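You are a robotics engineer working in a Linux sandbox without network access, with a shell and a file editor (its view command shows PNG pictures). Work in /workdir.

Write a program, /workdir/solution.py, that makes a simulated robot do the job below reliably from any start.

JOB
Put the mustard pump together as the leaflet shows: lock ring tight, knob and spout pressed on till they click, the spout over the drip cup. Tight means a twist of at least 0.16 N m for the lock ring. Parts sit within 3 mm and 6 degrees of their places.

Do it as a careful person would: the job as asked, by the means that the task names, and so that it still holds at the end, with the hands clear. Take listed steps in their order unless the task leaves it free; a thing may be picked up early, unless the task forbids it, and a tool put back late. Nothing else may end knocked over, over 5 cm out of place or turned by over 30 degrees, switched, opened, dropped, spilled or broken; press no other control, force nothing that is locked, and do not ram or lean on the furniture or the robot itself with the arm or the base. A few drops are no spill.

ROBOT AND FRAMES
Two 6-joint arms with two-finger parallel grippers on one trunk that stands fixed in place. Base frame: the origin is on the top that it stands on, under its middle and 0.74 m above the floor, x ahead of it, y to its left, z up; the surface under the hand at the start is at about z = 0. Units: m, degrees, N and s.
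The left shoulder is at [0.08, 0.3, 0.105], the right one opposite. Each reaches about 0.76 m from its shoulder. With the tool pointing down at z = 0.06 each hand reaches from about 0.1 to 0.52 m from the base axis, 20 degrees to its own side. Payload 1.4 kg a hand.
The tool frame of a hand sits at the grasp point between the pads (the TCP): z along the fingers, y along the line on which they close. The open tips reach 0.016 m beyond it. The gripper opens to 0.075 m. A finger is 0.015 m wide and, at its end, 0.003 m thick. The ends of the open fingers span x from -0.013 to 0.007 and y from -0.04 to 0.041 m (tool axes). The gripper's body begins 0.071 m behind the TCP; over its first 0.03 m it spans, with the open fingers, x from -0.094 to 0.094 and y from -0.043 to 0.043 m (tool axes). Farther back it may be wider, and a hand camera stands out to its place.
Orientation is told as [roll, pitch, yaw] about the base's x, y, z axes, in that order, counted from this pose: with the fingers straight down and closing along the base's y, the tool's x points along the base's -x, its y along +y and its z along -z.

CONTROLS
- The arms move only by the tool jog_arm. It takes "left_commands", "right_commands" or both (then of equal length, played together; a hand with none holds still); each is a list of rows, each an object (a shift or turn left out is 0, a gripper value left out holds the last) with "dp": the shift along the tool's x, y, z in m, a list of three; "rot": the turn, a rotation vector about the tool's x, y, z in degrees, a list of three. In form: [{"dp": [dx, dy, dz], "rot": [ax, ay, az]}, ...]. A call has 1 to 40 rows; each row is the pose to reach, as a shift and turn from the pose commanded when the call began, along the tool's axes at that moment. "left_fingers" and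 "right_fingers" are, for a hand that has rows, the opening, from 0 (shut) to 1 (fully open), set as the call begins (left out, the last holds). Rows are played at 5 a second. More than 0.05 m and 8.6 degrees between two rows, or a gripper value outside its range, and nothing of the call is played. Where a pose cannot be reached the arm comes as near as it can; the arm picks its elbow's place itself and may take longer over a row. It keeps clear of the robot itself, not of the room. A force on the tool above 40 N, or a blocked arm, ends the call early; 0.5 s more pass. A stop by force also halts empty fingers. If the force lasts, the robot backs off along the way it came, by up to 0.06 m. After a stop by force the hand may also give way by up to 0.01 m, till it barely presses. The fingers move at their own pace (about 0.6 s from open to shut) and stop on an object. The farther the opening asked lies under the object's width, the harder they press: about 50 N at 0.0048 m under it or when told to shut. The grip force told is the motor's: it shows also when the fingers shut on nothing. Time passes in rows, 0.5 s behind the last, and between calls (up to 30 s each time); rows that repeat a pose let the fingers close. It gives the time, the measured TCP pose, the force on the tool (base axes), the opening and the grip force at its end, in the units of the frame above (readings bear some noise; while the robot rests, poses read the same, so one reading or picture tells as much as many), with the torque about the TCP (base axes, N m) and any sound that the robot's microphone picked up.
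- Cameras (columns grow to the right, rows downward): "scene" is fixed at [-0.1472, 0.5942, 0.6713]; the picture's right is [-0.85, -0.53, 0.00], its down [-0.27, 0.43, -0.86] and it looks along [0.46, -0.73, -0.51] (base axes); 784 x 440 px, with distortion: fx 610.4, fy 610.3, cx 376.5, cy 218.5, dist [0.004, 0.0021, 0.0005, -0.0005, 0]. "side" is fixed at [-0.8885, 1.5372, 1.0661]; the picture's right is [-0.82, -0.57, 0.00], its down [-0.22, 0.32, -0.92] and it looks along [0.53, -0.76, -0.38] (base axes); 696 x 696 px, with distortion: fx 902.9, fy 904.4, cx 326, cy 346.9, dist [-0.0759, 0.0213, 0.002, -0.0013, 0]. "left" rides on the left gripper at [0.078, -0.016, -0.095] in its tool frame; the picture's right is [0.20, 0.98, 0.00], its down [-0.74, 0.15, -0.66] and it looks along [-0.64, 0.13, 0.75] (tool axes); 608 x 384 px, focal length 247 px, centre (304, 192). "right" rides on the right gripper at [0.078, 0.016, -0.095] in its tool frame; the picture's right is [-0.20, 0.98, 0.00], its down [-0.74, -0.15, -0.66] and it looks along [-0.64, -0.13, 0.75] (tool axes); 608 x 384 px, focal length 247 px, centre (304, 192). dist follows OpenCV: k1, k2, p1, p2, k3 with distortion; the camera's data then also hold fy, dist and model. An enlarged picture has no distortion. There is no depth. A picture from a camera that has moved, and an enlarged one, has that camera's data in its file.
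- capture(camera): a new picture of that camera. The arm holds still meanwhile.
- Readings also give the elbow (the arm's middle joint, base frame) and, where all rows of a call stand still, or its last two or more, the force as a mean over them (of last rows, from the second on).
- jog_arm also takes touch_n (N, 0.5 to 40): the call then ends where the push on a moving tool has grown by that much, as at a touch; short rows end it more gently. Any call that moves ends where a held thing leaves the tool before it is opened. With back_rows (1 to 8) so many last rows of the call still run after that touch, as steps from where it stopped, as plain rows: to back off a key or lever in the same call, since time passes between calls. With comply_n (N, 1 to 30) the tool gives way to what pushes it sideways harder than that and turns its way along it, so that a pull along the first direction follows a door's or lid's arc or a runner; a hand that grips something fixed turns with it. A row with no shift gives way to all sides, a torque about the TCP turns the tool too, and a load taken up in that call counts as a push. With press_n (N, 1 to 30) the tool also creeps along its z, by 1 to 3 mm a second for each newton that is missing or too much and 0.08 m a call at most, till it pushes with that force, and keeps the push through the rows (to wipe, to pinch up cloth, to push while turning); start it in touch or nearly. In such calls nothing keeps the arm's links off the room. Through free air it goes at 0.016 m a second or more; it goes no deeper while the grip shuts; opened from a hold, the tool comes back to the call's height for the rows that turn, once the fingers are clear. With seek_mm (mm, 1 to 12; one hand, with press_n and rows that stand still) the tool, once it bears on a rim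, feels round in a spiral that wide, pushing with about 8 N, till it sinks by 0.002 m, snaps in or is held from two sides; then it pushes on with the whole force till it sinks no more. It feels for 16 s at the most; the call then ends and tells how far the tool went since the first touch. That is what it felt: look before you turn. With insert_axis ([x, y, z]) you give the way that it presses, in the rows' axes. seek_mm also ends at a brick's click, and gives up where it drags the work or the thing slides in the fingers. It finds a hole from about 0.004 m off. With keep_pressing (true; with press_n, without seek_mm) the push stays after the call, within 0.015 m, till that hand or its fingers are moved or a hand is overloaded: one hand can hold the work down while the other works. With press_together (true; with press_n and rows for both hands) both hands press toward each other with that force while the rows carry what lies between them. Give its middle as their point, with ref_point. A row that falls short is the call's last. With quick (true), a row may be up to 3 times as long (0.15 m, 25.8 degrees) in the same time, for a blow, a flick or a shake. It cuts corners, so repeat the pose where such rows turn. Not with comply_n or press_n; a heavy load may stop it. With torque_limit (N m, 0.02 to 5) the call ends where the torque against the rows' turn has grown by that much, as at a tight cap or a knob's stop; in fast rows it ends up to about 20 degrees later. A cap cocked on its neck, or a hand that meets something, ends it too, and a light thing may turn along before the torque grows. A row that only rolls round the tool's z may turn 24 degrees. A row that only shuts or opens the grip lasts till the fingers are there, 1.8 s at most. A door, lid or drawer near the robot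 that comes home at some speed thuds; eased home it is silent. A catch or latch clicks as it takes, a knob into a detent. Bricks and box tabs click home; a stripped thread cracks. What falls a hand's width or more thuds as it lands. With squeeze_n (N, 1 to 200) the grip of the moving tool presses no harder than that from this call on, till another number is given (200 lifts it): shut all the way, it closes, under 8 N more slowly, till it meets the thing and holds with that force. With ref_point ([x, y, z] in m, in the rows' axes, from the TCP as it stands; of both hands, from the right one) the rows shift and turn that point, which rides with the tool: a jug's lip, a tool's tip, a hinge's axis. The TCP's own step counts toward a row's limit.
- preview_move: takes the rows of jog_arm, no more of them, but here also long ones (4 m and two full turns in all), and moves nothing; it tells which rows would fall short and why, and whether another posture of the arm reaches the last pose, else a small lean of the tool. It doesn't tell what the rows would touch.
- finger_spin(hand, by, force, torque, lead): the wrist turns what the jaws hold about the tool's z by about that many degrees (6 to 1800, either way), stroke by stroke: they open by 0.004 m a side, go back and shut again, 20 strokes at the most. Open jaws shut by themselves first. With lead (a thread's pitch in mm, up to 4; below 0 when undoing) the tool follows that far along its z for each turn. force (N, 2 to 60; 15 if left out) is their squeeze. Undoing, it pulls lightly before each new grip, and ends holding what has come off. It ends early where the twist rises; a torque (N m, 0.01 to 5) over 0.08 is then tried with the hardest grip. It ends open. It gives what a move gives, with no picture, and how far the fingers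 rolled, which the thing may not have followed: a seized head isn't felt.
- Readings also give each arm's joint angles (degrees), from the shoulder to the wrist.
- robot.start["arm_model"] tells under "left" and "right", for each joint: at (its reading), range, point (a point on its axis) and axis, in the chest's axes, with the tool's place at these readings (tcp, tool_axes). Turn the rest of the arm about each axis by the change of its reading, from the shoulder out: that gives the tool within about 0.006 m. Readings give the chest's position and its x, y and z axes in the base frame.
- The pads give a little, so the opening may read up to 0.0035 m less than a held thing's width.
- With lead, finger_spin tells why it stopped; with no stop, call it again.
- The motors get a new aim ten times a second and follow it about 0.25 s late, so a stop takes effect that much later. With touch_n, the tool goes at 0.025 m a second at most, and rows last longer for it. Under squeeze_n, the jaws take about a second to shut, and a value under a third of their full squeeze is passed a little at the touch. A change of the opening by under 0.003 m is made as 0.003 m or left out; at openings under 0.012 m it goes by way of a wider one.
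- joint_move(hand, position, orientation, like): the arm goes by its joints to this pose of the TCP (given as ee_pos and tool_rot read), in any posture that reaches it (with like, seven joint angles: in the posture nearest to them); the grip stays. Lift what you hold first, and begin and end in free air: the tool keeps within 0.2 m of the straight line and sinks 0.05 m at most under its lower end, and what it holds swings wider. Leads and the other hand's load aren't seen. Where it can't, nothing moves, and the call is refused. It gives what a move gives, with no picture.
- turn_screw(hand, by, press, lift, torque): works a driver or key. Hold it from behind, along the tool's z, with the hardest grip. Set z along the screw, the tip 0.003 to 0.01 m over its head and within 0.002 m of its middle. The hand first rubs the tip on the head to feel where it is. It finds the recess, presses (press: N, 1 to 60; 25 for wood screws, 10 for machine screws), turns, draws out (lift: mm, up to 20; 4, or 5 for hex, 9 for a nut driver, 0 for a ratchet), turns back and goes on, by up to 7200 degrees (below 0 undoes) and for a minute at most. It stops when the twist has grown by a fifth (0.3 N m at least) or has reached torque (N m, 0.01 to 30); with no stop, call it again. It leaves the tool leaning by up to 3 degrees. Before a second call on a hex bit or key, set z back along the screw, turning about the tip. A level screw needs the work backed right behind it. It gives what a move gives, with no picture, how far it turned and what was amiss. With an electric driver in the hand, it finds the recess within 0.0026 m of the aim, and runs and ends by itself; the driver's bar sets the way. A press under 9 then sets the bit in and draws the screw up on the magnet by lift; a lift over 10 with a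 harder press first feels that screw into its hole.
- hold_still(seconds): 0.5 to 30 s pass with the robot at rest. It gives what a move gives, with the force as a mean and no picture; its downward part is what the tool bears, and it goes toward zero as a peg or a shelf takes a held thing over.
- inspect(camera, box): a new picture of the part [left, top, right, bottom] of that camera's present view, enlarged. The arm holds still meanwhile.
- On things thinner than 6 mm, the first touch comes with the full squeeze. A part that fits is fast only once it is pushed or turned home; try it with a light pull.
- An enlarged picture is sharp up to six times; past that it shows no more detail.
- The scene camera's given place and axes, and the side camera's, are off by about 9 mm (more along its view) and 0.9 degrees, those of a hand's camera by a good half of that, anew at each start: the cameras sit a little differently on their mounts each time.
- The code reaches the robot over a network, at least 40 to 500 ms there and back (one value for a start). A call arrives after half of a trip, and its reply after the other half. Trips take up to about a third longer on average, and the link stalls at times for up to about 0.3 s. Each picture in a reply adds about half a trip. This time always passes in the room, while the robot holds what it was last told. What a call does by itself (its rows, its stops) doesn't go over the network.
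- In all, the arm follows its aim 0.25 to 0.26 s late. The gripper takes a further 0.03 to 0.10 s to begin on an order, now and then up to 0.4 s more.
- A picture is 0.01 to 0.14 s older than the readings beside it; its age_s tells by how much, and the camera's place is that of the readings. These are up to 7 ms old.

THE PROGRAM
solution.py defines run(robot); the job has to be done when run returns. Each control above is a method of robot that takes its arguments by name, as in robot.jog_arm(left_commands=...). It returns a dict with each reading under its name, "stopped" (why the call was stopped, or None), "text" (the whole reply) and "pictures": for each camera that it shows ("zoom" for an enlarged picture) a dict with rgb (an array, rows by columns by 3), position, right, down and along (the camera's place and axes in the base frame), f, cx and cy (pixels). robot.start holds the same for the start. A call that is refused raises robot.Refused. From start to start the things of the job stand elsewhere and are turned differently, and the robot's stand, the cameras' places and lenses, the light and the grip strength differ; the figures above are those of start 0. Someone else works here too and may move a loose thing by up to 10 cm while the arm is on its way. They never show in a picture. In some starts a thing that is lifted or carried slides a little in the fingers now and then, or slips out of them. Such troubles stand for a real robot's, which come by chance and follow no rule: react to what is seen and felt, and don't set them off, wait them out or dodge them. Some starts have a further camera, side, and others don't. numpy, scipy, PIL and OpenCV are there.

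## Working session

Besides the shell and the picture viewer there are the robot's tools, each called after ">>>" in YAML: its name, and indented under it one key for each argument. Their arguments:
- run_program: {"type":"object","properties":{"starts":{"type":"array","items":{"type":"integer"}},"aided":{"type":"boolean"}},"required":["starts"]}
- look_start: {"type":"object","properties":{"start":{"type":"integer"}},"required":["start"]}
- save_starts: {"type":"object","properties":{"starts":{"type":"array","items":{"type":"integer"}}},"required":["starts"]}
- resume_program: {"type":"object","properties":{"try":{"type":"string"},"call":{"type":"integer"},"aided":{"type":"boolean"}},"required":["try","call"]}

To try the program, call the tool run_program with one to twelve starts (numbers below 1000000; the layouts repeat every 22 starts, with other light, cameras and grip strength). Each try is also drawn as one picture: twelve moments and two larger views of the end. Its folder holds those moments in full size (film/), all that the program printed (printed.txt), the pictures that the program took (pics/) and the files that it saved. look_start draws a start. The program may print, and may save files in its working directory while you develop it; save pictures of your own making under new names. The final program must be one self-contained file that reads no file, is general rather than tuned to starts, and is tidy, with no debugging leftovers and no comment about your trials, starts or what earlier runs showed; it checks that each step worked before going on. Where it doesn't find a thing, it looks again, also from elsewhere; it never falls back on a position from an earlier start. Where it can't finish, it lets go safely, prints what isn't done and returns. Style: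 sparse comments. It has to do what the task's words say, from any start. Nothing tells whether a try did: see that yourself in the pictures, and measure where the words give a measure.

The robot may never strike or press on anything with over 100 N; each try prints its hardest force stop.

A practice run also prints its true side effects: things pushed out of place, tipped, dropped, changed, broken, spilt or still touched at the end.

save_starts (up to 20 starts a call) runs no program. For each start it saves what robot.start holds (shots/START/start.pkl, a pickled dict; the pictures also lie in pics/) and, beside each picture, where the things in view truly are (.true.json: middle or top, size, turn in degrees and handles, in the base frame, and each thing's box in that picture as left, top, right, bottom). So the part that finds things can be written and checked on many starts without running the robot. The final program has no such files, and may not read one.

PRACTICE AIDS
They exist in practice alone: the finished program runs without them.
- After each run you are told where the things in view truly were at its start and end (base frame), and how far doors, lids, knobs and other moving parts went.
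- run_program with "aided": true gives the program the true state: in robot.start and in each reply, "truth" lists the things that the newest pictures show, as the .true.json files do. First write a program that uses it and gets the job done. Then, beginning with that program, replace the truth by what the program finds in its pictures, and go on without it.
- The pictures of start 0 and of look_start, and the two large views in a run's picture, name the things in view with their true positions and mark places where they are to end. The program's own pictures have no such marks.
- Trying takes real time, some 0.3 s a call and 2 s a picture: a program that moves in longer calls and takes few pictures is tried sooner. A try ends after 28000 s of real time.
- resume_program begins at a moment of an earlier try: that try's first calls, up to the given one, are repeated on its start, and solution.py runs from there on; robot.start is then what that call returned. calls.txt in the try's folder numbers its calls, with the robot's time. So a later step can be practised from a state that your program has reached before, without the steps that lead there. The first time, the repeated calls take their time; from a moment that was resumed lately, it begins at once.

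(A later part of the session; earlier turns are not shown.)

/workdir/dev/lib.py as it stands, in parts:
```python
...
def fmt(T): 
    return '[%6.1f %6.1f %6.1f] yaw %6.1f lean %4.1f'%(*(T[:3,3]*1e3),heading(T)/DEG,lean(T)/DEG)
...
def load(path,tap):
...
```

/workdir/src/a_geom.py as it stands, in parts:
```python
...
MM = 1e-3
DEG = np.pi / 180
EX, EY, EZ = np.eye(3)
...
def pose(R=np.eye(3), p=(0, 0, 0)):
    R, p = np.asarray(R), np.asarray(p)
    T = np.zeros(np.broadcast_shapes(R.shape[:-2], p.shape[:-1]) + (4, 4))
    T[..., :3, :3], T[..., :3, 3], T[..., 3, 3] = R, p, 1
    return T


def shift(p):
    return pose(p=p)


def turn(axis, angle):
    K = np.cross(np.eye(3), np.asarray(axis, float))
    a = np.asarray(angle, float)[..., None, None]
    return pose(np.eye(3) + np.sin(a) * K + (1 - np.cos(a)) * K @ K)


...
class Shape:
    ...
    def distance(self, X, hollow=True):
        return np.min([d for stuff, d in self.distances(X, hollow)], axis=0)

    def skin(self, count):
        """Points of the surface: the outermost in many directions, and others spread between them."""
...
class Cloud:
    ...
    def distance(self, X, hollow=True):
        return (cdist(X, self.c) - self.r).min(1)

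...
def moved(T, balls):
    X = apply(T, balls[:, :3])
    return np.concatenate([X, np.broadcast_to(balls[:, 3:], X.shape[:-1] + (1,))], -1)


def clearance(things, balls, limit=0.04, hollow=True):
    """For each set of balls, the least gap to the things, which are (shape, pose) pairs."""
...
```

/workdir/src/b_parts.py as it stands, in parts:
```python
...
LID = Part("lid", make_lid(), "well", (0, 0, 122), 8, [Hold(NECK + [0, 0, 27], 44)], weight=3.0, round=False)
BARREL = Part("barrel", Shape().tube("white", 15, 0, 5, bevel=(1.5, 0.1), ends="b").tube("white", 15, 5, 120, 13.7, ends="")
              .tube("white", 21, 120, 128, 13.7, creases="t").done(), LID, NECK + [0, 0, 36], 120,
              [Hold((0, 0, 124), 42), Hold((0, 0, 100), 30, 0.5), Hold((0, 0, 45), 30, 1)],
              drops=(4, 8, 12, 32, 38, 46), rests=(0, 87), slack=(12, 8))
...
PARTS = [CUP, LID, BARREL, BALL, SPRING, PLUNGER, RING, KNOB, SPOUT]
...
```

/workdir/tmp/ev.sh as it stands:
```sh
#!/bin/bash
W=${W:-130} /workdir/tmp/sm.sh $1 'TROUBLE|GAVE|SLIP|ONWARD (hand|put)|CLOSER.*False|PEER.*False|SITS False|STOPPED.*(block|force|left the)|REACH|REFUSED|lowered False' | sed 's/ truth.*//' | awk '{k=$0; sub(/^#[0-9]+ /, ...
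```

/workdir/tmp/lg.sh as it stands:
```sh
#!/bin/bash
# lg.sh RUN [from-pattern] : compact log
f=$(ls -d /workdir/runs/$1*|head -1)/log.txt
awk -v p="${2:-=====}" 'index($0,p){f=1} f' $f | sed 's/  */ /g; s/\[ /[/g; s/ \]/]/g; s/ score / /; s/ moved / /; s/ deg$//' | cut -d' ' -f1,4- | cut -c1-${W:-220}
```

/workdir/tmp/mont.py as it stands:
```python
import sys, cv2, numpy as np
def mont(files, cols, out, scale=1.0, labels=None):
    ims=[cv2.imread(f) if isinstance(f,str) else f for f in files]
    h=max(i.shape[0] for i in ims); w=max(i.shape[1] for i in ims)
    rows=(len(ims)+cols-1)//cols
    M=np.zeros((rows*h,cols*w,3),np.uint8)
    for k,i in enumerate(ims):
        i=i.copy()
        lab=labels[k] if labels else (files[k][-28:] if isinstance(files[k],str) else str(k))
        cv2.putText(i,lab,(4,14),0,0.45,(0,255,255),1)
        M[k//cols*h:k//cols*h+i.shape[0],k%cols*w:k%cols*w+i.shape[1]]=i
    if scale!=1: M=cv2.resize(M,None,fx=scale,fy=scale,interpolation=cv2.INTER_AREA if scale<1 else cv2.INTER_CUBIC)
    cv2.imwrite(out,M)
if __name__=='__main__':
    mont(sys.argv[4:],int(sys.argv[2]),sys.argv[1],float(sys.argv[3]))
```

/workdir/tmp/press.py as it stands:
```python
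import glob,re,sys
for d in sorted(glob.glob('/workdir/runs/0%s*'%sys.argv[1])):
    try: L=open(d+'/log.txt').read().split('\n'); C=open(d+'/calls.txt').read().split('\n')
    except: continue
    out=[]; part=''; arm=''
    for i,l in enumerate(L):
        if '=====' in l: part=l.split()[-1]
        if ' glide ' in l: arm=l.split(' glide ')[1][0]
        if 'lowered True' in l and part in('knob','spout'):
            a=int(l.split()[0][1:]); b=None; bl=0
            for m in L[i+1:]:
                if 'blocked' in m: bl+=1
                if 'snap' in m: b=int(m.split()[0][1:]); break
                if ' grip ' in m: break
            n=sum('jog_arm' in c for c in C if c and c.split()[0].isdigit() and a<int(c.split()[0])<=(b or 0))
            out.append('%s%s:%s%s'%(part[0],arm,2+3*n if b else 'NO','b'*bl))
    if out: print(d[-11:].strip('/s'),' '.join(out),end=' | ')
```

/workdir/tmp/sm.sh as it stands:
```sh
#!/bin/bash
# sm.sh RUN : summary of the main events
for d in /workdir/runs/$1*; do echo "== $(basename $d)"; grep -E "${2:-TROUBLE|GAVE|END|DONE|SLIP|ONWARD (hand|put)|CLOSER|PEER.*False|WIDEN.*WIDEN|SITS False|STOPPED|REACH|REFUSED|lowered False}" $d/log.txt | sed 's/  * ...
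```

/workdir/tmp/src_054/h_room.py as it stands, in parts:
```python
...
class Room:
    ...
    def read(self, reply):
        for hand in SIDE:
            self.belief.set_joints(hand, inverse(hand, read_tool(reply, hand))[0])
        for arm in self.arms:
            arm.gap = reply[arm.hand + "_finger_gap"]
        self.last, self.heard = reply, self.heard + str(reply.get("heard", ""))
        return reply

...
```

```bash
cd /workdir; python3 tmp/press.py 65; echo; W=130 tmp/ev.sh 065 | grep -v blocked; W=210 tmp/lg.sh 065_start284 | awk '/===== lid/{p=1} /===== ball/{p=0} p' | grep -v "settle\|SAVED" | head -64
```

```text
65_start273 kr:20 sl:17bbb | 65_start275 kr:17 sl:14 | 65_start277 kr:20 sl:20bbbb | 65_start279 kl:20bbb sl:17 | 65_start280 kr:17 sr:14 | 65_start282 kr:17 sl:14b | 65_start283 kr:17 sr:17 | 65_start284 kr:17 sr:17 | 
== 065_start273
#50 CLOSER spout False
#112 ONWARD put_down 5.5
#477 ONWARD hand_over 8.1
   x2
#540 t1048 c120
== 065_start275
#204 SLIP [6.48 1.26 .41] .70/416 .82/412 ev 240
#439 ONWARD hand_over 7.9
#490 lowered False aside 7.3 h 16.1
#490 TROUBLE Failed the spout does not go in None
#536 t1264 c119
== 065_start277
#94 SLIP [-4.63 .73 2.01] .49/250 .58/249 ev 77
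#125 SLIP [.69 .29 -12.22] .60/170 .94/173 ev 4079
#418 STOPPED stopped in row 13 (right hand): the held thing left the tool; the commanded pose is now th
#418 TROUBLE Stopped the right arm was stopped: stopped in row 13 (right hand): the held thing left the tool; the commanded pose i
#457 TROUBLE Failed the grip missed the spout None
#495 ONWARD hand_over 9.0
#548 t1219 c155
== 065_start279
#91 SLIP [1.3 3.04 -4.12] .35/232 .49/232 ev 100
#396 ONWARD hand_over 7.3
   x2
#465 ONWARD hand_over 8.4
#520 t1175 c102
== 065_start280
#501 t1138 c112
== 065_start282
#423 ONWARD hand_over 7.8
#485 t1037 c119
== 065_start283
#433 ONWARD hand_over 8.8
#481 t1178 c112
== 065_start284
#90 ONWARD put_down 5.2
#107 TROUBLE Failed the lid is not where it was None
#138 TROUBLE Shifted the well is not where it was None
#219 TROUBLE Failed the barrel is not where it was None
#260 ONWARD hand_over 4.2
#547 SLIP [.81 1.58 -.71] .64/48 .82/65 ev 158
#620 t1376 c181
#78 ===== lid
#78 GRASP lid left 0 tilt 7 [461.1 140.7 11.5] yaw -115.6 lean 0.6
#79 travel l [23 39 59 76 87 -13] [0.54 -1.72 4.25]
#84 obs l:well 0.73/73 3.0 | l:board 0.81/87 0.7 | l:well 0.73/73 0.1 | s:well 0.71/247 2.7 | l:lid 0.74/347 0.7 | s:lid 0.71/305 0.6
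#86 obs l:lid 0.68/336 0.9
#88 obs l:lid 0.67/326 0.8
#88 grip l 43.0 52.6
#89 glide l z 89.6 [0.14 0.26 3.23] F [1.2, -0.6, -0.7] T [0.01, 0.05, 0.02]
#90 obs l:lid 0.67/287 0.6
#90 ONWARD put_down 5.2
#92 travel l [26 24 85 72 96 95] [-2.54 1.01 0.46]
#98 obs l:board 0.99/44 3.8 | s:well 0.67/211 0.8 | l:lid 0.71/272 0.1 | s:lid 0.87/66 0.6
#99 glide l z 42.5 [-0.37 0.35 15.27] F [1.6, 1.8, 8.5] T [-0.05, 0.1, -0.03]
#101 grip l 55.2 0.0
#102 glide l z 108.1 [1.03 -1.9 -5.65] F [0.0, 0.8, 1.2] T [0.01, 0.04, 0.02]
#102 GRASP lid left 0 tilt 37 [371.5 116.4 12.4] yaw -9.3 lean 0.0
#104 travel l [18 -1 119 31 65 -36] [1.19 -0.24 -6.19]
#107 obs l:well 0.48/131 0.4 | l:board 0.67/142 0.4 | l:well 0.49/136 0.1 | s:well 0.65/175 0.8 | l:lid 0.24!/293 2.9
#107 TROUBLE Failed the lid is not where it was None
#112 obs l:lid 0.24!/295 3.4
#112 travel l [22 -4 86 71 86 100] [-2.2 -0.26 -2.18]
#114 obs l:board 0.89/189 1.9
#114 travel l [-11 -17 112 78 53 110] [-0.07 1.03 -1.03]
#116 obs l:well 0.80/87 1.0 | l:board 0.83/134 1.6 | l:well 0.80/83 0.2
#116 travel l [29 22 54 73 81 94] [-0.45 0.44 3.1]
#118 obs l:well 0.55/152 3.9 | l:board 0.86/202 2.0 | l:well 0.56/152 0.3
#118 travel l [-40 15 65 60 90 0] [0.86 1.23 -5.24]
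#119 travel r [60 15 81 38 119 -87] [-3.78 1.61 0.76]
#121 obs r:well 0.17!/32 3.4 | r:board 0.79/158 2.1 | r:well 0.09!/29 0.4
#121 travel r [73 -12 97 47 85 41] [3.93 -0.06 -1.9]
#123 obs r:well 0.25!/203 2.1 | r:board 0.56/204 7.8 | r:well 0.22!/203 0.8
#123 travel r [77 21 64 57 130 68] [0.7 -1.2 0.23]
#125 obs r:well 0.31!/189 8.6 | r:board 0.69/138 2.8 | r:well 0.18!/186 0.2
#125 travel r [-40 15 65 60 90 0] [-0.6 1.69 -6.15]
#127 obs s:well 0.12!/361 0.0 | s:board 0.75/254 0.5 | s:well 0.12!/361 0.0
#127 travel l [37 -32 104 81 90 10] [-1.07 1.08 0.05]
#130 obs l:well 0.34!/279 12.3 | l:board 0.77/279 2.5 | l:well 0.09!/277 0.3
#130 travel l [19 2 73 77 78 89] [1.65 -0.8 -0.01]
#133 obs l:board 0.84/216 1.0
#133 travel l [21 22 60 82 66 86] [1.1 1.44 1.05]
#135 obs l:well 0.26!/132 3.5 | l:board 0.92/230 2.1 | l:well 0.09!/128 0.4
#135 CLOSER lid True
#135 FOUND [('lid', [369, 118, 42], 16)]
#135 GRASP lid left 0 tilt 16 [367.0 113.8 25.4] yaw 168.8 lean 16.0
#136 travel l [19 24 82 75 72 -3] [-0.52 -1.1 0.3]
#138 obs l:well 0.20!/144 7.7 | l:board 0.82/126 3.0 | l:well 0.13!/135 0.1 | s:well 0.09!/315 0.1
#138 TROUBLE Shifted the well is not where it was None
#141 travel l [67 10 81 70 116 -98] [0.2 -2.22 -4.68]
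#143 obs l:well 0.20!/394 9.0 | l:board 0.74/282 3.0 | l:well 0.11!/355 0.2
#143 travel l [61 13 76 50 84 78] [-1. 2.23 0.86]
#145 obs l:well 0.16!/323 7.8 | l:board 0.72/278 5.5 | l:well 0.07!/311 0.2
#145 travel l [25 29 54 63 55 -107] [-0.71 0.75 3.93]
#147 obs l:well 0.19!/255 6.0 | l:board 0.75/251 1.6 | l:well 0.19!/244 0.1
#147 travel l [-40 15 65 60 90 0] [1.65 0.82 -3.04]
#148 travel r [0 28 58 67 57 88] [-1.96 -1.51 2.1]
#150 obs r:well 0.22!/217 6.5 | r:board 0.74/182 2.2 | r:well 0.17!/223 0.3
#150 travel r [-16 0 99 55 49 89] [2.37 0.33 -3.43]
#152 obs r:well 0.21!/292 4.4 | r:board 0.82/201 3.1 | r:well 0.13!/300 0.3
#152 travel r [49 24 51 76 104 81] [-0.68 -0.79 2.18]
#154 obs r:well 0.18!/346 9.1 | r:board 0.72/188 2.7 | r:well 0.10!/317 0.2
#154 travel r [-40 15 65 60 90 0] [1.05 0.1 -4.37]
#157 obs s:well 0.11!/360 0.0 | s:board 0.75/254 0.4 | s:well 0.11!/359 0.0
#157 travel l [9 -17 108 61 66 111] [-1.5 0.46 0.71]
#159 obs l:well 0.78/116 2.9 | l:board 0.87/185 0.9 | l:well 0.78/113 0.4
```

View /workdir/runs/065_start284/film.png

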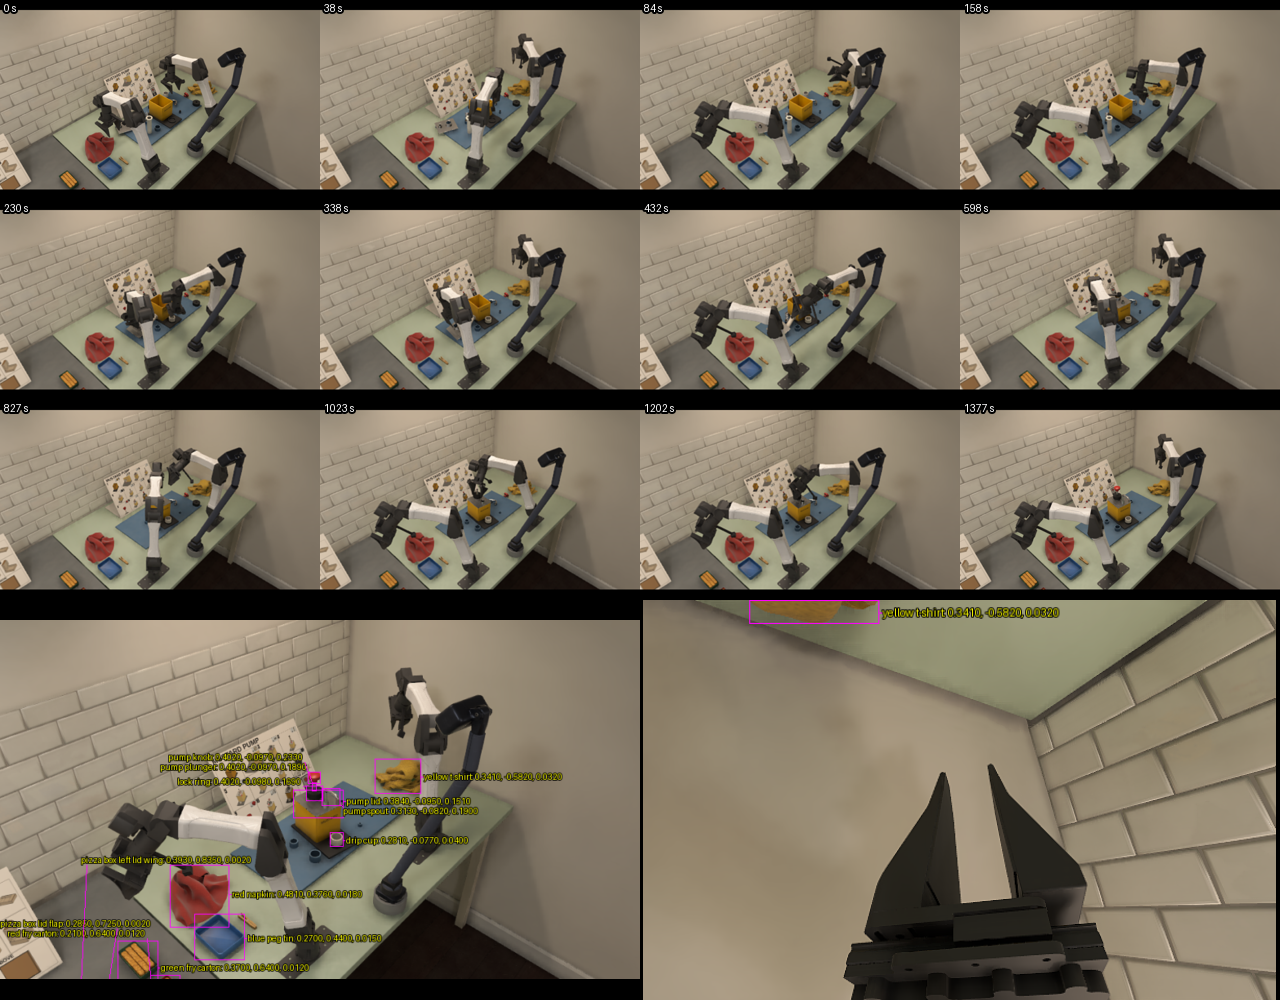

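```bash
cd /workdir; grep -E "FOUND|CLOSER|GRASP barrel" runs/065_start284/log.txt | cut -c1-420; ls runs/065_start284/pics | sed -n '1,200p' | awk -F_ '$1+0>=84 && $1+0<=128' | grep png | tr '\n' ' '; sed -n '112,122p' runs/065_start284/calls.txt
```

```text
#42 t128 c32 CLOSER spout True
#42 t128 c32 FOUND [(' cup', [491, -315, 29], 0), ('lid', [463, 139, 28], 1), ('rrel', [308, 76, 78], 0), ('ball', [280, -221, 29], 0), ('ring', [388, 17, 57], 0), ('nger', [483, -116, 52], 1), ('ring', [249, -384, 24], 0), ('knob', [375, -426, 17], 65), ('pout', [393, -274, 23], 98)]
#135 t325 c66 CLOSER lid True
#135 t325 c66 FOUND [('lid', [369, 118, 42], 16)]
#180 t463 c91 CLOSER lid True
#180 t463 c91 FOUND [('lid', [367, 119, 39], 15)]
#214 t520 c103 GRASP barrel right 0 tilt 45 [ 307.6   75.0   13.8] yaw    0.1 lean  0.3
#246 t606 c115 CLOSER barrel True
#246 t606 c115 FOUND [('rrel', [352, 28, 32], 87)]
#246 t606 c127 GRASP barrel left 2 tilt 33 [ 331.5   89.0   28.0] yaw   19.0 lean 86.6
#263 t649 c130 GRASP barrel right 0 tilt 38 [ 413.3  103.3  140.6] yaw   64.8 lean 59.3
084_zoom.png 089_zoom.png 090_zoom.png 097_zoom.png 098_zoom.png 099_zoom.png 101_left.png 102_zoom.png 103_zoom.png 104_zoom.png 107_zoom.png 109_zoom.png 112_zoom.png 116_left.png 117_zoom.png 118_zoom.png 119_zoom.png 112 261.8 s jog_arm
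113 261.8 s capture
114 265.8 s jog_arm
115 265.8 s capture
116 270.2 s jog_arm
117 270.2 s capture
118 276.1 s jog_arm
119 283.1 s jog_arm
120 283.2 s capture
121 289.8 s jog_arm
122 289.8 s capture
```

```bash
cd /workdir; d=runs/065_start284/pics; ls $d | grep png | tr '\n' ' ' | cut -c1-1400; echo; sed -n '88,111p' runs/065_start284/calls.txt | tr '\n' ';'
```

```text
000_left.png 000_right.png 000_scene.png 000_side.png 007_zoom.png 008_zoom.png 011_left.png 016_left.png 020_left.png 023_left.png 026_left.png 027_zoom.png 030_zoom.png 033_right.png 035_right.png 038_right.png 040_right.png 043_right.png 044_zoom.png 049_right.png 050_zoom.png 052_right.png 053_zoom.png 056_right.png 057_zoom.png 060_right.png 061_zoom.png 062_zoom.png 063_zoom.png 065_zoom.png 067_zoom.png 071_zoom.png 077_zoom.png 078_zoom.png 079_zoom.png 083_zoom.png 084_zoom.png 089_zoom.png 090_zoom.png 097_zoom.png 098_zoom.png 099_zoom.png 101_left.png 102_zoom.png 103_zoom.png 104_zoom.png 107_zoom.png 109_zoom.png 112_zoom.png 116_left.png 117_zoom.png 118_zoom.png 119_zoom.png 130_left.png 131_zoom.png 132_zoom.png 135_zoom.png 139_left.png 141_left.png 143_left.png 147_right.png 149_right.png 152_right.png 154_zoom.png 157_left.png 158_zoom.png 160_left.png 161_zoom.png 163_left.png 164_zoom.png 167_left.png 168_zoom.png 172_left.png 175_left.png 177_left.png 181_right.png 183_right.png 185_right.png 187_zoom.png 188_zoom.png 191_left.png 193_left.png 195_left.png 198_right.png 201_right.png 203_right.png 205_zoom.png 207_left.png 208_zoom.png 211_left.png 212_zoom.png 214_left.png 215_zoom.png 217_left.png 218_zoom.png 219_zoom.png 220_zoom.png 222_zoom.png 224_zoom.png 226_zoom.png 229_zoom.png 232_zoom.png 235_zoom.png 236_zoom.png 237_zoom.png 242_zoom.png 24

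88 208.2 s jog_arm;89 211.8 s jog_arm;90 211.9 s inspect;91 218.1 s jog_arm;92 222.9 s jog_arm;93 222.9 s capture;94 223.1 s inspect;95 223.3 s inspect;96 223.4 s inspect;97 226.0 s jog_arm;98 227.5 s jog_arm;99 230.1 s jog_arm;100 230.9 s jog_arm;101 232.7 s jog_arm;102 235.4 s jog_arm;103 242.2 s jog_arm;104 247.0 s jog_arm;105 247.1 s capture;106 247.5 s inspect;107 247.6 s inspect;108 248.8 s jog_arm;109 249.7 s jog_arm;110 249.8 s inspect;111 256.2 s jog_arm;
```

```bash
cd /workdir; d=runs/065_start284/pics; python3 tmp/mont.py tmp/m.jpg 3 0.68 $d/116_left.png $d/118_zoom.png $d/119_zoom.png $d/130_left.png $d/139_left.png $d/143_left.png $d/147_right.png $d/154_zoom.png $d/157_left.png
```

```text
(no output)
```

View /workdir/tmp/m.jpg

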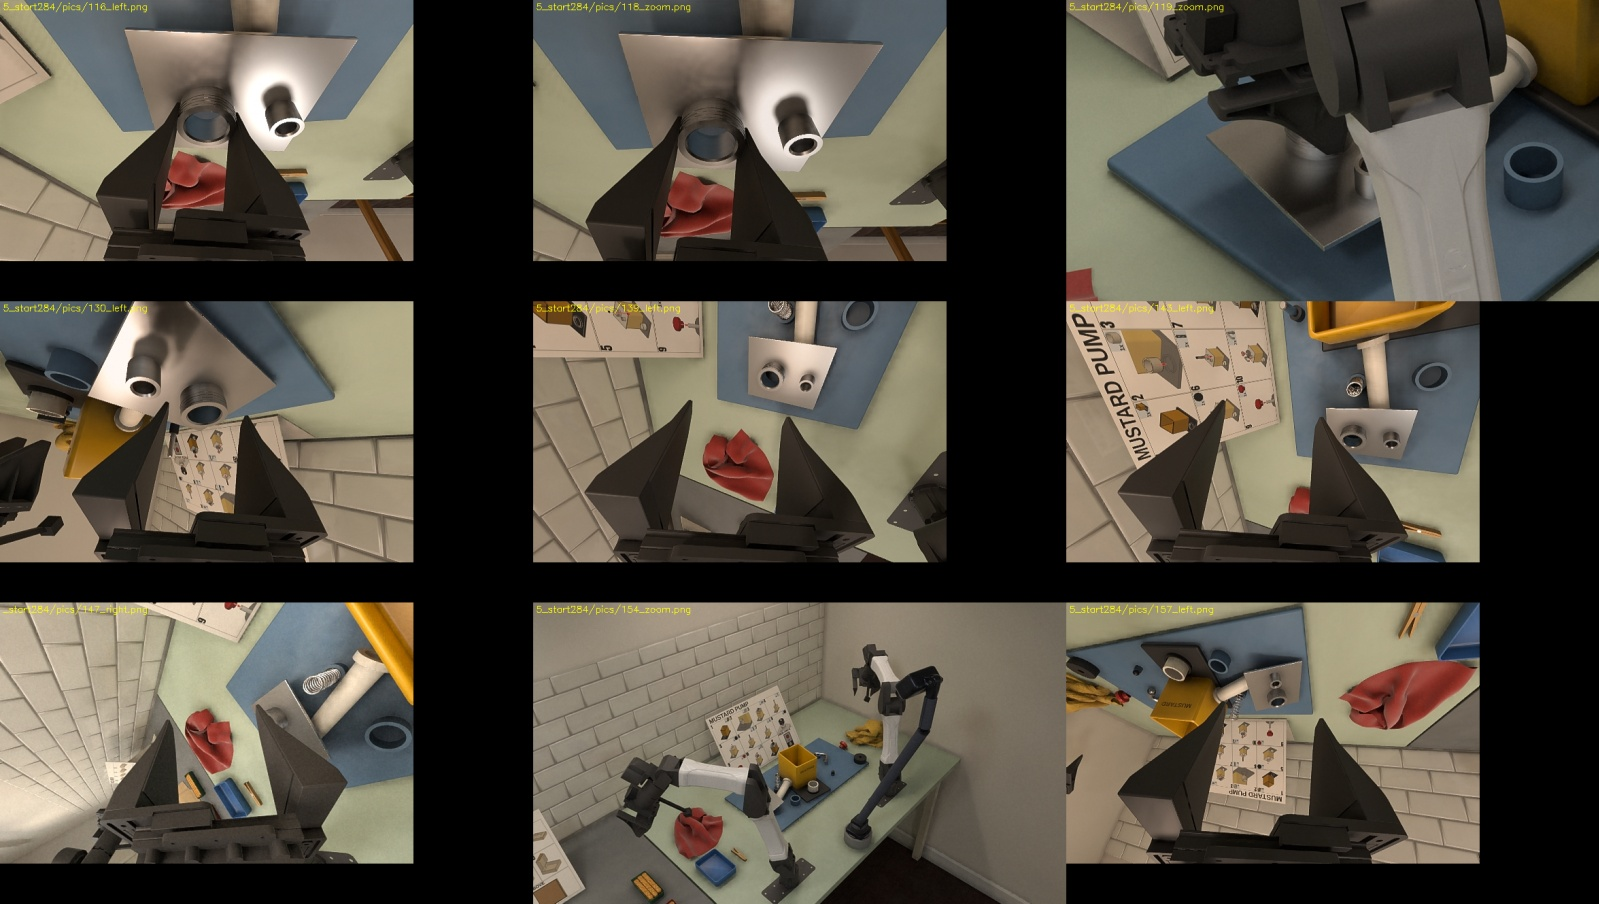

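```bash
cd /workdir; sed -n '110,330p' src/a_geom.py; grep -n "\.balls" src/*.py | cut -c1-170
```

```text
def heading(T):
    return np.arctan2(T[..., 1, 0] - T[..., 0, 1], T[..., 0, 0] + T[..., 1, 1])


def wrap(a):
    return (a + np.pi) % (2 * np.pi) - np.pi


def spread(mm, deg, frame=np.eye(4), pivot=(0, 0, 0)):
    """Covariance of a pose in its own axes, from deviations along the axes in which it is `frame`.

    The turns are about pivot, a point in its own axes."""
    s = np.r_[np.ones(3) * mm * MM, np.ones(3) * deg * DEG]
    A = np.kron(np.eye(2), frame[:3, :3].T)
    A[:3, 3:] = np.cross(np.eye(3), np.array(pivot, float)) @ A[3:, 3:]
    return A @ np.diag(s ** 2) @ A.T


# ---------------------------------------------------------------- shapes

class Shape:
    """A rigid thing made of tubes and convex blocks, with its edges. Sizes are given in mm."""

    def __init__(self, opaque=True):
        self.tubes, self.blocks, self.rims, self.corners, self.opaque = [], [], [], [], opaque

    def rim(self, stuff, centre, tangent, radius, middle, half_arc, crease):
        """Samples of a rounded edge whose normals lie within half_arc of middle."""
        one = np.ones((len(centre), 1))
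        self.rims.append(np.hstack([centre, tangent * one, middle * one,
                                    one * [radius, np.cos(half_arc), crease, STUFFS.index(stuff)]]))

    def ridge(self, stuff, r, z, first, last, crease=False, bevel=0.1, T=np.eye(4)):
        """A circular edge whose normals rise from first to last degrees."""
        a, rise = np.linspace(0, 2 * np.pi, int(np.clip(3 * r, 24, 64)), endpoint=False), (first + last) / 2 * DEG
        out, along = np.c_[np.cos(a), np.sin(a), 0 * a], np.c_[-np.sin(a), np.cos(a), 0 * a]
        self.rim(stuff, apply(T, (out * r + EZ * z) * MM), along @ T[:3, :3].T, bevel * MM,
                 (out * np.cos(rise) + EZ * np.sin(rise)) @ T[:3, :3].T, abs(last - first) / 2 * DEG, crease)
        return self

    def tube(self, stuff, r, z0, z1, bore=0, at=(0, 0, 0), axis=EZ, bevel=(0.1, 0.1), creases="", ends="bt", sides=True):
        T = shift(np.array(at) * MM) @ swing(EZ, unit(np.array(axis, float)))
        r, z0, z1, bore, low, high = np.array([r, z0, z1, bore, *bevel]) * MM
        self.tubes.append((inv(T), r, z0, z1, bore, max(low, high), stuff))
        self.corners.append(apply(T, np.array([[x, y, z] for x in (-r, r) for y in (-r, r) for z in (z0, z1)])))
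        for end, z, up, b in (("b", z0, -1, low), ("t", z1, 1, high)):
            if end in ends:
                self.ridge(stuff, (r - b) / MM, (z - up * b) / MM, 0, 90 * up, end in creases, b / MM, T)
                if bore:
                    self.ridge(stuff, bore / MM + 0.1, z / MM - 0.1 * up, 90 * up, 180 * up, end.upper() in creases, 0.1, T)
        R = T[:3, :3]
        n = int((z1 - z0 - low - high) / (2 * MM) + 0.5)
        if n > 0 and sides:
            z = np.linspace(z0 + low, z1 - high, 2 * n + 1)[1::2]
            self.rim(stuff, apply(T, np.outer(z, EZ)), R[:, 2], r, R[:, 0], np.pi, False)
        return self

    def ball(self, stuff, r, at):
        k = np.arange(50) + 0.5
        tangents = unit(np.c_[np.cos(2.4 * k), np.sin(2.4 * k), np.tan(np.arcsin(k / 50))])
        self.rim(stuff, np.tile(np.array(at) * MM, (50, 1)), tangents, r * MM, EZ, np.pi, False)
        return self.tube(stuff, r, -r, r, at=at, bevel=(r, r), ends="")

    def wire(self, stuff, points, r=0.01, outward=EZ, half_arc=np.pi):
        points = np.array(points, float) * MM
        self.rim(stuff, (points[1:] + points[:-1]) / 2, unit(np.diff(points, axis=0)), r * MM, outward, half_arc, False)
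        self.corners.append(points)
        return self

    def block(self, stuff, points):
        points = np.array(points, float) * MM
        planes = np.unique(ConvexHull(points).equations.round(7), axis=0)
        self.blocks.append((planes, 0.0, stuff))
        self.corners.append(points)
        return self

    def box(self, stuff, lo, hi, bevel=0.4, upright=None, creases=False, step=3, edges=True, solid=True):
        """upright is the radius of the four standing edges, where it differs from bevel."""
        lo, hi, b = np.array(lo) * MM, np.array(hi) * MM, bevel * MM
        u = b if upright is None else upright * MM
        if solid:
            self.blocks.append((np.vstack([np.c_[np.eye(3), -hi], np.c_[-np.eye(3), lo]]), max(b, u), stuff))
            self.corners.append(np.array([lo, hi]))
        for k in range(3 if edges else 0):
            rho, gap = (u, b) if k == 2 else (b, u)
            n = max(int((hi[k] - lo[k] - 2 * gap) / (step * MM)), 1)
            for si in (-1, 1):
                for sj in (-1, 1):
                    side = np.insert([si, sj], k, 0)
                    c = np.tile((lo + hi) / 2 + side * ((hi - lo) / 2 - rho), (n, 1))
                    c[:, k] = np.linspace(lo[k] + gap, hi[k] - gap, 2 * n + 1)[1::2]
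                    self.rim(stuff, c, np.eye(3)[k], rho, unit(side), np.pi / 4, creases)
        return self

    def done(self):
        corners = np.vstack(self.corners)
        self.lo, self.hi = corners.min(0), corners.max(0)
        self.centre, self.radius = (self.lo + self.hi) / 2, length(self.hi - self.lo) / 2
        self.edges = np.vstack(self.rims) if self.rims else np.zeros((0, 13))
        return self

    def distances(self, X, hollow=True):
        for T, r, z0, z1, bore, bevel, stuff in self.tubes:
            Y = X @ T[:3, :3].T + T[:3, 3]
            rho = np.hypot(Y[..., 0], Y[..., 1])
            a = np.maximum(rho - r, bore - rho) if bore and hollow else rho - r
            b = np.maximum(z0 - Y[..., 2], Y[..., 2] - z1)
            yield stuff, np.hypot(np.maximum(a, 0), np.maximum(b, 0)) + np.minimum(np.maximum(a, b), 0)
        for planes, bevel, stuff in self.blocks:
            d = X @ planes[:, :3].T + planes[:, 3]
            yield stuff, (length(np.maximum(d, 0)) + np.minimum(d.max(-1), 0) if bevel else d.max(-1))

    def distance(self, X, hollow=True):
        return np.min([d for stuff, d in self.distances(X, hollow)], axis=0)

    def skin(self, count):
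        """Points of the surface: the outermost in many directions, and others spread between them."""
        rng = np.random.default_rng(0)
        X = rng.uniform(self.lo - MM, self.hi + MM, (40000, 3))
        X = X[np.abs(self.distance(X, False)) < 0.3 * MM]
        chosen = list(np.unique((X / (self.hi - self.lo) @ rng.normal(size=(3, count * 2 // 3))).argmax(0)))
        while len(chosen) < count:
            chosen.append(cdist(X, X[chosen]).min(1).argmax())
        return X[rng.permutation(chosen)]

    def hides(self, X, eye, grow=0.0):
        """Whether the shape lies between each point of X and the eye."""
        hidden = np.zeros(len(X), bool)
        ray = eye - X
        t = np.clip(((self.centre - X) * ray).sum(1) / (ray * ray).sum(1), 0, 1)
        near = length(X + t[:, None] * ray - self.centre) < self.radius + grow
        if not (near.any() and self.opaque):
            return hidden
        X, ray = X[near], ray[near]
        hit = np.zeros(len(X), bool)
        for planes, bevel, stuff in self.blocks:
            d = planes[:, :3] @ X.T + planes[:, 3:] + 0.3 * bevel + 0.2 * MM - grow
            rate = planes[:, :3] @ ray.T + 1e-12
            t = -d / rate
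            hit |= np.where(rate < 0, t, 0).max(0).clip(0) < np.where(rate > 0, t, 1).min(0).clip(None, 1)
        for T, r, z0, z1, bore, bevel, stuff in self.tubes:
            Y, v, m = apply(T, X), ray @ T[:3, :3].T + 1e-12, 0.3 * bevel + 0.2 * MM - grow
            ta, tb = (z0 + m - Y[:, 2]) / v[:, 2], (z1 - m - Y[:, 2]) / v[:, 2]
            vv = v[:, 0] ** 2 + v[:, 1] ** 2
            mid = -(Y[:, 0] * v[:, 0] + Y[:, 1] * v[:, 1]) / vv
            miss = Y[:, 0] ** 2 + Y[:, 1] ** 2 - mid ** 2 * vv
            half = np.sqrt(np.maximum((r - m) ** 2 - miss, 0) / vv)
            t0 = np.maximum(np.minimum(ta, tb), mid - half).clip(0)
            t1 = np.minimum(np.maximum(ta, tb), mid + half).clip(None, 1)
            inner = np.sqrt(np.maximum((bore + m) ** 2 - miss, 0) / vv) if bore else 0
            hit |= (t0 < t1) & ((t0 < mid - inner) | (t1 > mid + inner))
        hidden[near] = hit
        return hidden

    def outline(self, eye, most=400):
        """Points of the visible outline and creases, with their outward directions and their stuff."""
        E = self.edges
        c, t, m, rho, arc = E[:, :3], E[:, 3:6], E[:, 6:9], E[:, 9:10], E[:, 10]
        v = eye - c
        v -= t * (v * t).sum(1, keepdims=True)
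        s = np.minimum(rho / (length(v)[:, None] + 1e-9), 0.9)
        v = unit(v)
        side = np.cross(t, v)
        found = []
        for sign in (1, -1):
            n = sign * side * np.sqrt(1 - s * s) + v * s
            found.append(np.c_[c + rho * n, n, E[:, 12]][(n * m).sum(1) >= arc - 1e-9])
        crease = (E[:, 11] > 0) & ((m * v).sum(1) > 0.78)
        found.append(np.c_[c + rho * m, side, -np.ones(len(c))][crease])
        P = np.vstack(found)
        if len(P) > most:
            P = P[np.linspace(0, len(P) - 1, most).astype(int)]
        P = P[~self.hides(P[:, :3] + 0.3 * MM * P[:, 3:6] * (P[:, 6:] >= 0), eye)]
        return P[:, :3], P[:, 3:6], P[:, 6].astype(int)


class Cloud:
    """A thing made of balls: rows of centre and radius."""

    def __init__(self, balls):
        self.c, self.r = balls[:, :3], balls[:, 3]
        self.lo, self.hi = (self.c - self.r[:, None]).min(0), (self.c + self.r[:, None]).max(0)

    def distance(self, X, hollow=True):
        return (cdist(X, self.c) - self.r).min(1)

    def hides(self, X, eye, grow=0.0):
        ray, c = X - eye, self.c - eye
        far = (ray * ray).sum(1)[:, None]
        along = ray @ c.T
        t = np.clip(along / far, 0, 1)
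        return (t * t * far - 2 * t * along + (c * c).sum(1) < (self.r + grow) ** 2).any(1)


def moved(T, balls):
    X = apply(T, balls[:, :3])
    return np.concatenate([X, np.broadcast_to(balls[:, 3:], X.shape[:-1] + (1,))], -1)


def clearance(things, balls, limit=0.04, hollow=True):
    """For each set of balls, the least gap to the things, which are (shape, pose) pairs."""
    gap = np.full(len(balls), limit)
    middle = balls[:, ::4, :3].mean(1)
    extent = (length(balls[..., :3] - middle[:, None]) + balls[..., 3]).max(1) + limit
    beyond = lambda shape, Y: np.maximum(shape.lo - Y, Y - shape.hi).max(-1)
    for shape, T in things:
        sets = np.flatnonzero((beyond(shape, (middle - T[:3, 3]) @ T[:3, :3]) < extent) & (gap > -0.015))
        Y, r = (balls[sets, :, :3] - T[:3, 3]) @ T[:3, :3], balls[sets, :, 3]
        near = beyond(shape, Y) - r < gap[sets, None]
        if near.any():
            np.minimum.at(gap, sets[near.nonzero()[0]], shape.distance(Y[near], hollow) - r[near])
    return gap
src/b_parts.py:97:        self.balls = np.pad(shape.skin(70), ((0, 0), (0, 1)))
src/g_motion.py:52:        return np.zeros((0, 4)) if self.held is None else moved(self.carried(self.held), self.held.balls)
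src/i_find.py:92:    return raised(T, -moved(T, part.balls)[:, 2].min())
src/i_find.py:154:        gap = clearance(supports, moved(Ts, part.balls), 0.02)
src/i_find.py:170:        screens, X = self.room.screens(part), apply(T, part.balls[::-3, :3])
src/i_find.py:220:                for T in Ts[clearance(room.solids(part), moved(raised(Ts, 0.007), part.balls)) > -0.005]:
src/j_plan.py:142:        giving[arm.room_left(q[:, 0], things, load=moved(inv(G), part.balls)) < 0.025] = np.inf
src/j_plan.py:156:        wide = np.vstack([moved(posture, part.balls[::2]) + [x, y, 4 * MM, 0] for x in (-0.012, 0.012) for y in (-0.012, 0.012)])
src/k_job.py:82:        room.post(arm, apply(seat, BALL.balls[::4, :3]), without=outer, height=(89, 90), distance=(0.22, 0.32))
src/k_job.py:320:            T = self.plan.free_places(part, raised(T, max(-moved(T, part.balls)[:, 2].min(), 0.02)))
```

```bash
cd /workdir; cat > tmp/cov.py <<'P'
exec(open('/workdir/dev/lib.py').read())
for p in PARTS:
    s=p.shape; rng=np.random.default_rng(5)
    X=rng.uniform(s.lo-MM,s.hi+MM,(300000,3)); X=X[np.abs(s.distance(X,False))<0.3*MM]
    print(p.name,'half %.1f all %.1f'%(cdist(X,p.balls[::2,:3]).min(1).max()*1e3,cdist(X,p.balls[:,:3]).min(1).max()*1e3),*['n%d %.1f'%(n,cdist(X,s.skin(n)).min(1).max()*1e3) for n in (100,140)])
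job=load('runs/065_start284/s_held90.pkl',None); room=job.room
T=shift([.3715,.1164,.0124])@turn(EZ,-9.3*DEG)
for name,B in (('half',LID.balls[::2]),('all',LID.balls)):
    wide=np.vstack([B+[x,y,4*MM,0] for x in (-.012,.012) for y in (-.012,.012)])
    print(name,[clearance([(BARREL.shape,room.pose(BARREL))],moved(T[None],wide),0.03,h)*1e3 for h in (True,False)])
print(fmt(room.pose(BARREL)))
P
python3 tmp/cov.py; grep -h -A8 "ONWARD put_down" runs/0[56]*/log.txt | grep glide | awk '{print $10}' | tr -d ']' | tr '\n' ' '
```

```text
drip cup half 17.2 all 9.1 n100 7.6 n140 6.1
lid half 30.8 all 18.5 n100 16.2 n140 14.4
barrel half 21.8 all 14.4 n100 11.6 n140 9.3
ball half 6.0 all 3.6 n100 2.7 n140 2.4
spring half 19.0 all 9.4 n100 7.6 n140 6.1
plunger half 11.9 all 7.7 n100 6.3 n140 5.3
lock ring half 17.3 all 9.9 n100 8.8 n140 7.5
knob half 14.9 all 7.6 n100 6.7 n140 6.2
spout half 28.2 all 8.9 n100 7.3 n140 6.6
half [array([2.62]), array([-6.48])]
all [array([-2.4]), array([-6.48])]
[ 307.0   76.3   13.7] yaw    0.0 lean  0.3
-0.52 -2.06 5.28 -5.31 4.78 0.9 5.32 -1.61 2.74 -6.06 2.48 -0.54 -0.3 -2.03 2.75 -7.07 -0.67 -2.33 -0.28 -5.59 3.38 -3.31 2.06 -0.78 1.52 -0.62 3.1 -2.79 1.81 -1.34 2.28 0.18 5.71 -1.75 2.34 -1.23 15.27 -1.9 
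```

```bash
cd /workdir && ls src && wc -l src/* && grep -n "def free_places" -A60 src/j_plan.py
```

```text
a_geom.py
b_parts.py
c_arm.py
d_hand.py
e_see.py
f_belief.py
g_motion.py
h_room.py
i_find.py
j_plan.py
k_job.py
   321 src/a_geom.py
   128 src/b_parts.py
    50 src/c_arm.py
    70 src/d_hand.py
   182 src/e_see.py
    82 src/f_belief.py
   260 src/g_motion.py
   307 src/h_room.py
   288 src/i_find.py
   222 src/j_plan.py
   417 src/k_job.py
  2327 total
153:    def free_places(self, part, posture):
154-        """Free poses of a part round the board, given its posture over the origin."""
155-        room = self.room
156-        wide = np.vstack([moved(posture, part.balls[::2]) + [x, y, 4 * MM, 0] for x in (-0.012, 0.012) for y in (-0.012, 0.012)])
157-        steady = (SPOTS[:, 2] == 0) | (np.abs(SPOTS[:, :2]) < np.array([0.15, 0.3]) - 0.7 * part.shape.radius).all(1)
158-        T = room.pose("board") @ shift(room.rng.choice(SPOTS[steady], 500)) @ turn(EZ, room.rng.uniform(0, 7, 500))
159-        return T[clearance(room.things(part), moved(T, wide), 0.003) > 0.002][:150] @ posture
160-
161-    def resting_places(self, part):
162-        """Free poses in which to put a part down, and the cost of fitting it from each."""
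163-        if part not in self.known:
164-            room, places, costs = self.room, [], []
165-            for tilt in part.rests:
166-                T = self.free_places(part, rest(part, tilt))
167-                best = np.full(len(T), np.inf)
168-                for arm in room.arms:
169-                    for hold in part.holds:
170-                        G, price = grips(part, hold)
171-                        price = price + self.final_grips(arm, part, hold)
172-                        G, price = G[np.isfinite(price)], price[np.isfinite(price)]
173-                        ok = clearance([(TABLE, np.eye(4))], moved(rest(part, tilt) @ G, hand_balls(arm.hand, hold.open))) > -TOUCH
174-                        if ok.any() and len(T):
175-                            tools = T[:, None] @ G[ok]
176-                            k = np.argsort(price[ok] + strain(arm, tools[:, :, None])[1], axis=1)[:, :4]
177-                            cost = self.picking(arm, part, hold, tools[np.arange(len(T))[:, None], k].reshape(-1, 4, 4))
178-                            best = np.minimum(best, (cost.reshape(k.shape) + price[ok][k]).min(1))
179-                places.append(T)
180-                costs.append(best + (part.round and tilt != 0))
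181-            self.known[part] = np.vstack(places), np.concatenate(costs)
182-        return self.known[part]
183-
184-    def putting_down(self, arm, part, hold, G, at_worst=np.inf):
185-        """The cost of putting a part down and fitting it from there, and its pose there."""
186-        T, cost = self.resting_places(part)
187-        cost = np.minimum(cost, at_worst)
188-        ok = np.flatnonzero(np.isfinite(cost))
189-        cost[ok] += 0.6 * self.picking(arm, part, hold, T[ok] @ G)
190-        return cheapest(zip(cost, T))
191-
192-    def onward(self, arm, part, hold, G, leeway=0.0):
193-        """The cheapest way on with a part in a hand: its cost, the step's name and its arguments."""
194-        spins = SPINS if part.round else SPINS[:1]
195-        cost, drops = self.placing(arm, part, hold, spins @ G, leeway)
196-        options = [(cost.min() + 1.5 * self.failures["place"] ** 2, "place", spins[cost.argmin()], drops[cost.argmin()])]
197-        if options[0][0] > 7:
198-            for name, (cost, *how) in (("hand_over", self.handover(arm, part, hold, G) if part is not LID else (np.inf,)),
199-                                       ("put_down", self.putting_down(arm, part, hold, G))):
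200-                options.append((cost + DETOUR + 1.5 * self.failures[name] ** 2, name, *how))
201-        return cheapest(options)
202-
203-    def first_grip(self, part):
204-        """The cost of fitting a part, and the arm, hold and grip with which to pick it up."""
205-        options, picks, self.known, self.failures = [], [], {}, Counter()
206-        for arm in self.room.arms:
207-            for hold in part.holds:
208-                G, cost = grips(part, hold)
209-                tools, cost = self.room.pose(part) @ G, cost.copy()
210-                cost[tools[:, 2, 2] > 0.1] = np.inf
211-                for T in self.tried:
212-                    cost += 1.5 * ramp(np.abs(tools - T)[:, :3] @ [0.5, 0.5, 0.5, 30] @ np.ones(3), 1.2, 0)
213-                ok = np.isfinite(cost)
```

```bash
cd /workdir && cat tmp/build.sh; cat tmp/ed.py; grep -n "def clearance" -A32 src/*.py
```

```text
#!/bin/bash
# build.sh [dev] : the single file; with dev, logging is appended
cd /workdir
cat src/*.py > solution.py
if [ "$1" = dev ]; then
  python3 - >> solution.py <<'P'
s=open('/workdir/dev/lib.py').read()
print('\n\nimport os,sys,pickle,json,time')
print(s[s.index('np.set_printoptions'):])
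print('def run(robot): devrun(robot)')
P
fi
python3 -c "import ast;ast.parse(open('solution.py').read())"; wc solution.py
def sub(f,a,b,n=1):
    f=f if '/' in f else __import__('glob').glob('/workdir/src/%s*'%f)[0]
    s=open(f).read(); assert s.count(a)==n,(f,a,s.count(a)); open(f,'w').write(s.replace(a,b))
def cut(f,a,b,new):
    f=f if '/' in f else __import__('glob').glob('/workdir/src/%s*'%f)[0]
    s=open(f).read(); i=s.index(a); j=s.index(b,i+1) if b else len(s); open(f,'w').write(s[:i]+new+s[j:])
src/a_geom.py:309:def clearance(things, balls, limit=0.04, hollow=True):
src/a_geom.py-310-    """For each set of balls, the least gap to the things, which are (shape, pose) pairs."""
src/a_geom.py-311-    gap = np.full(len(balls), limit)
src/a_geom.py-312-    middle = balls[:, ::4, :3].mean(1)
src/a_geom.py-313-    extent = (length(balls[..., :3] - middle[:, None]) + balls[..., 3]).max(1) + limit
src/a_geom.py-314-    beyond = lambda shape, Y: np.maximum(shape.lo - Y, Y - shape.hi).max(-1)
src/a_geom.py-315-    for shape, T in things:
src/a_geom.py-316-        sets = np.flatnonzero((beyond(shape, (middle - T[:3, 3]) @ T[:3, :3]) < extent) & (gap > -0.015))
src/a_geom.py-317-        Y, r = (balls[sets, :, :3] - T[:3, 3]) @ T[:3, :3], balls[sets, :, 3]
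src/a_geom.py-318-        near = beyond(shape, Y) - r < gap[sets, None]
src/a_geom.py-319-        if near.any():
src/a_geom.py-320-            np.minimum.at(gap, sets[near.nonzero()[0]], shape.distance(Y[near], hollow) - r[near])
src/a_geom.py-321-    return gap
```

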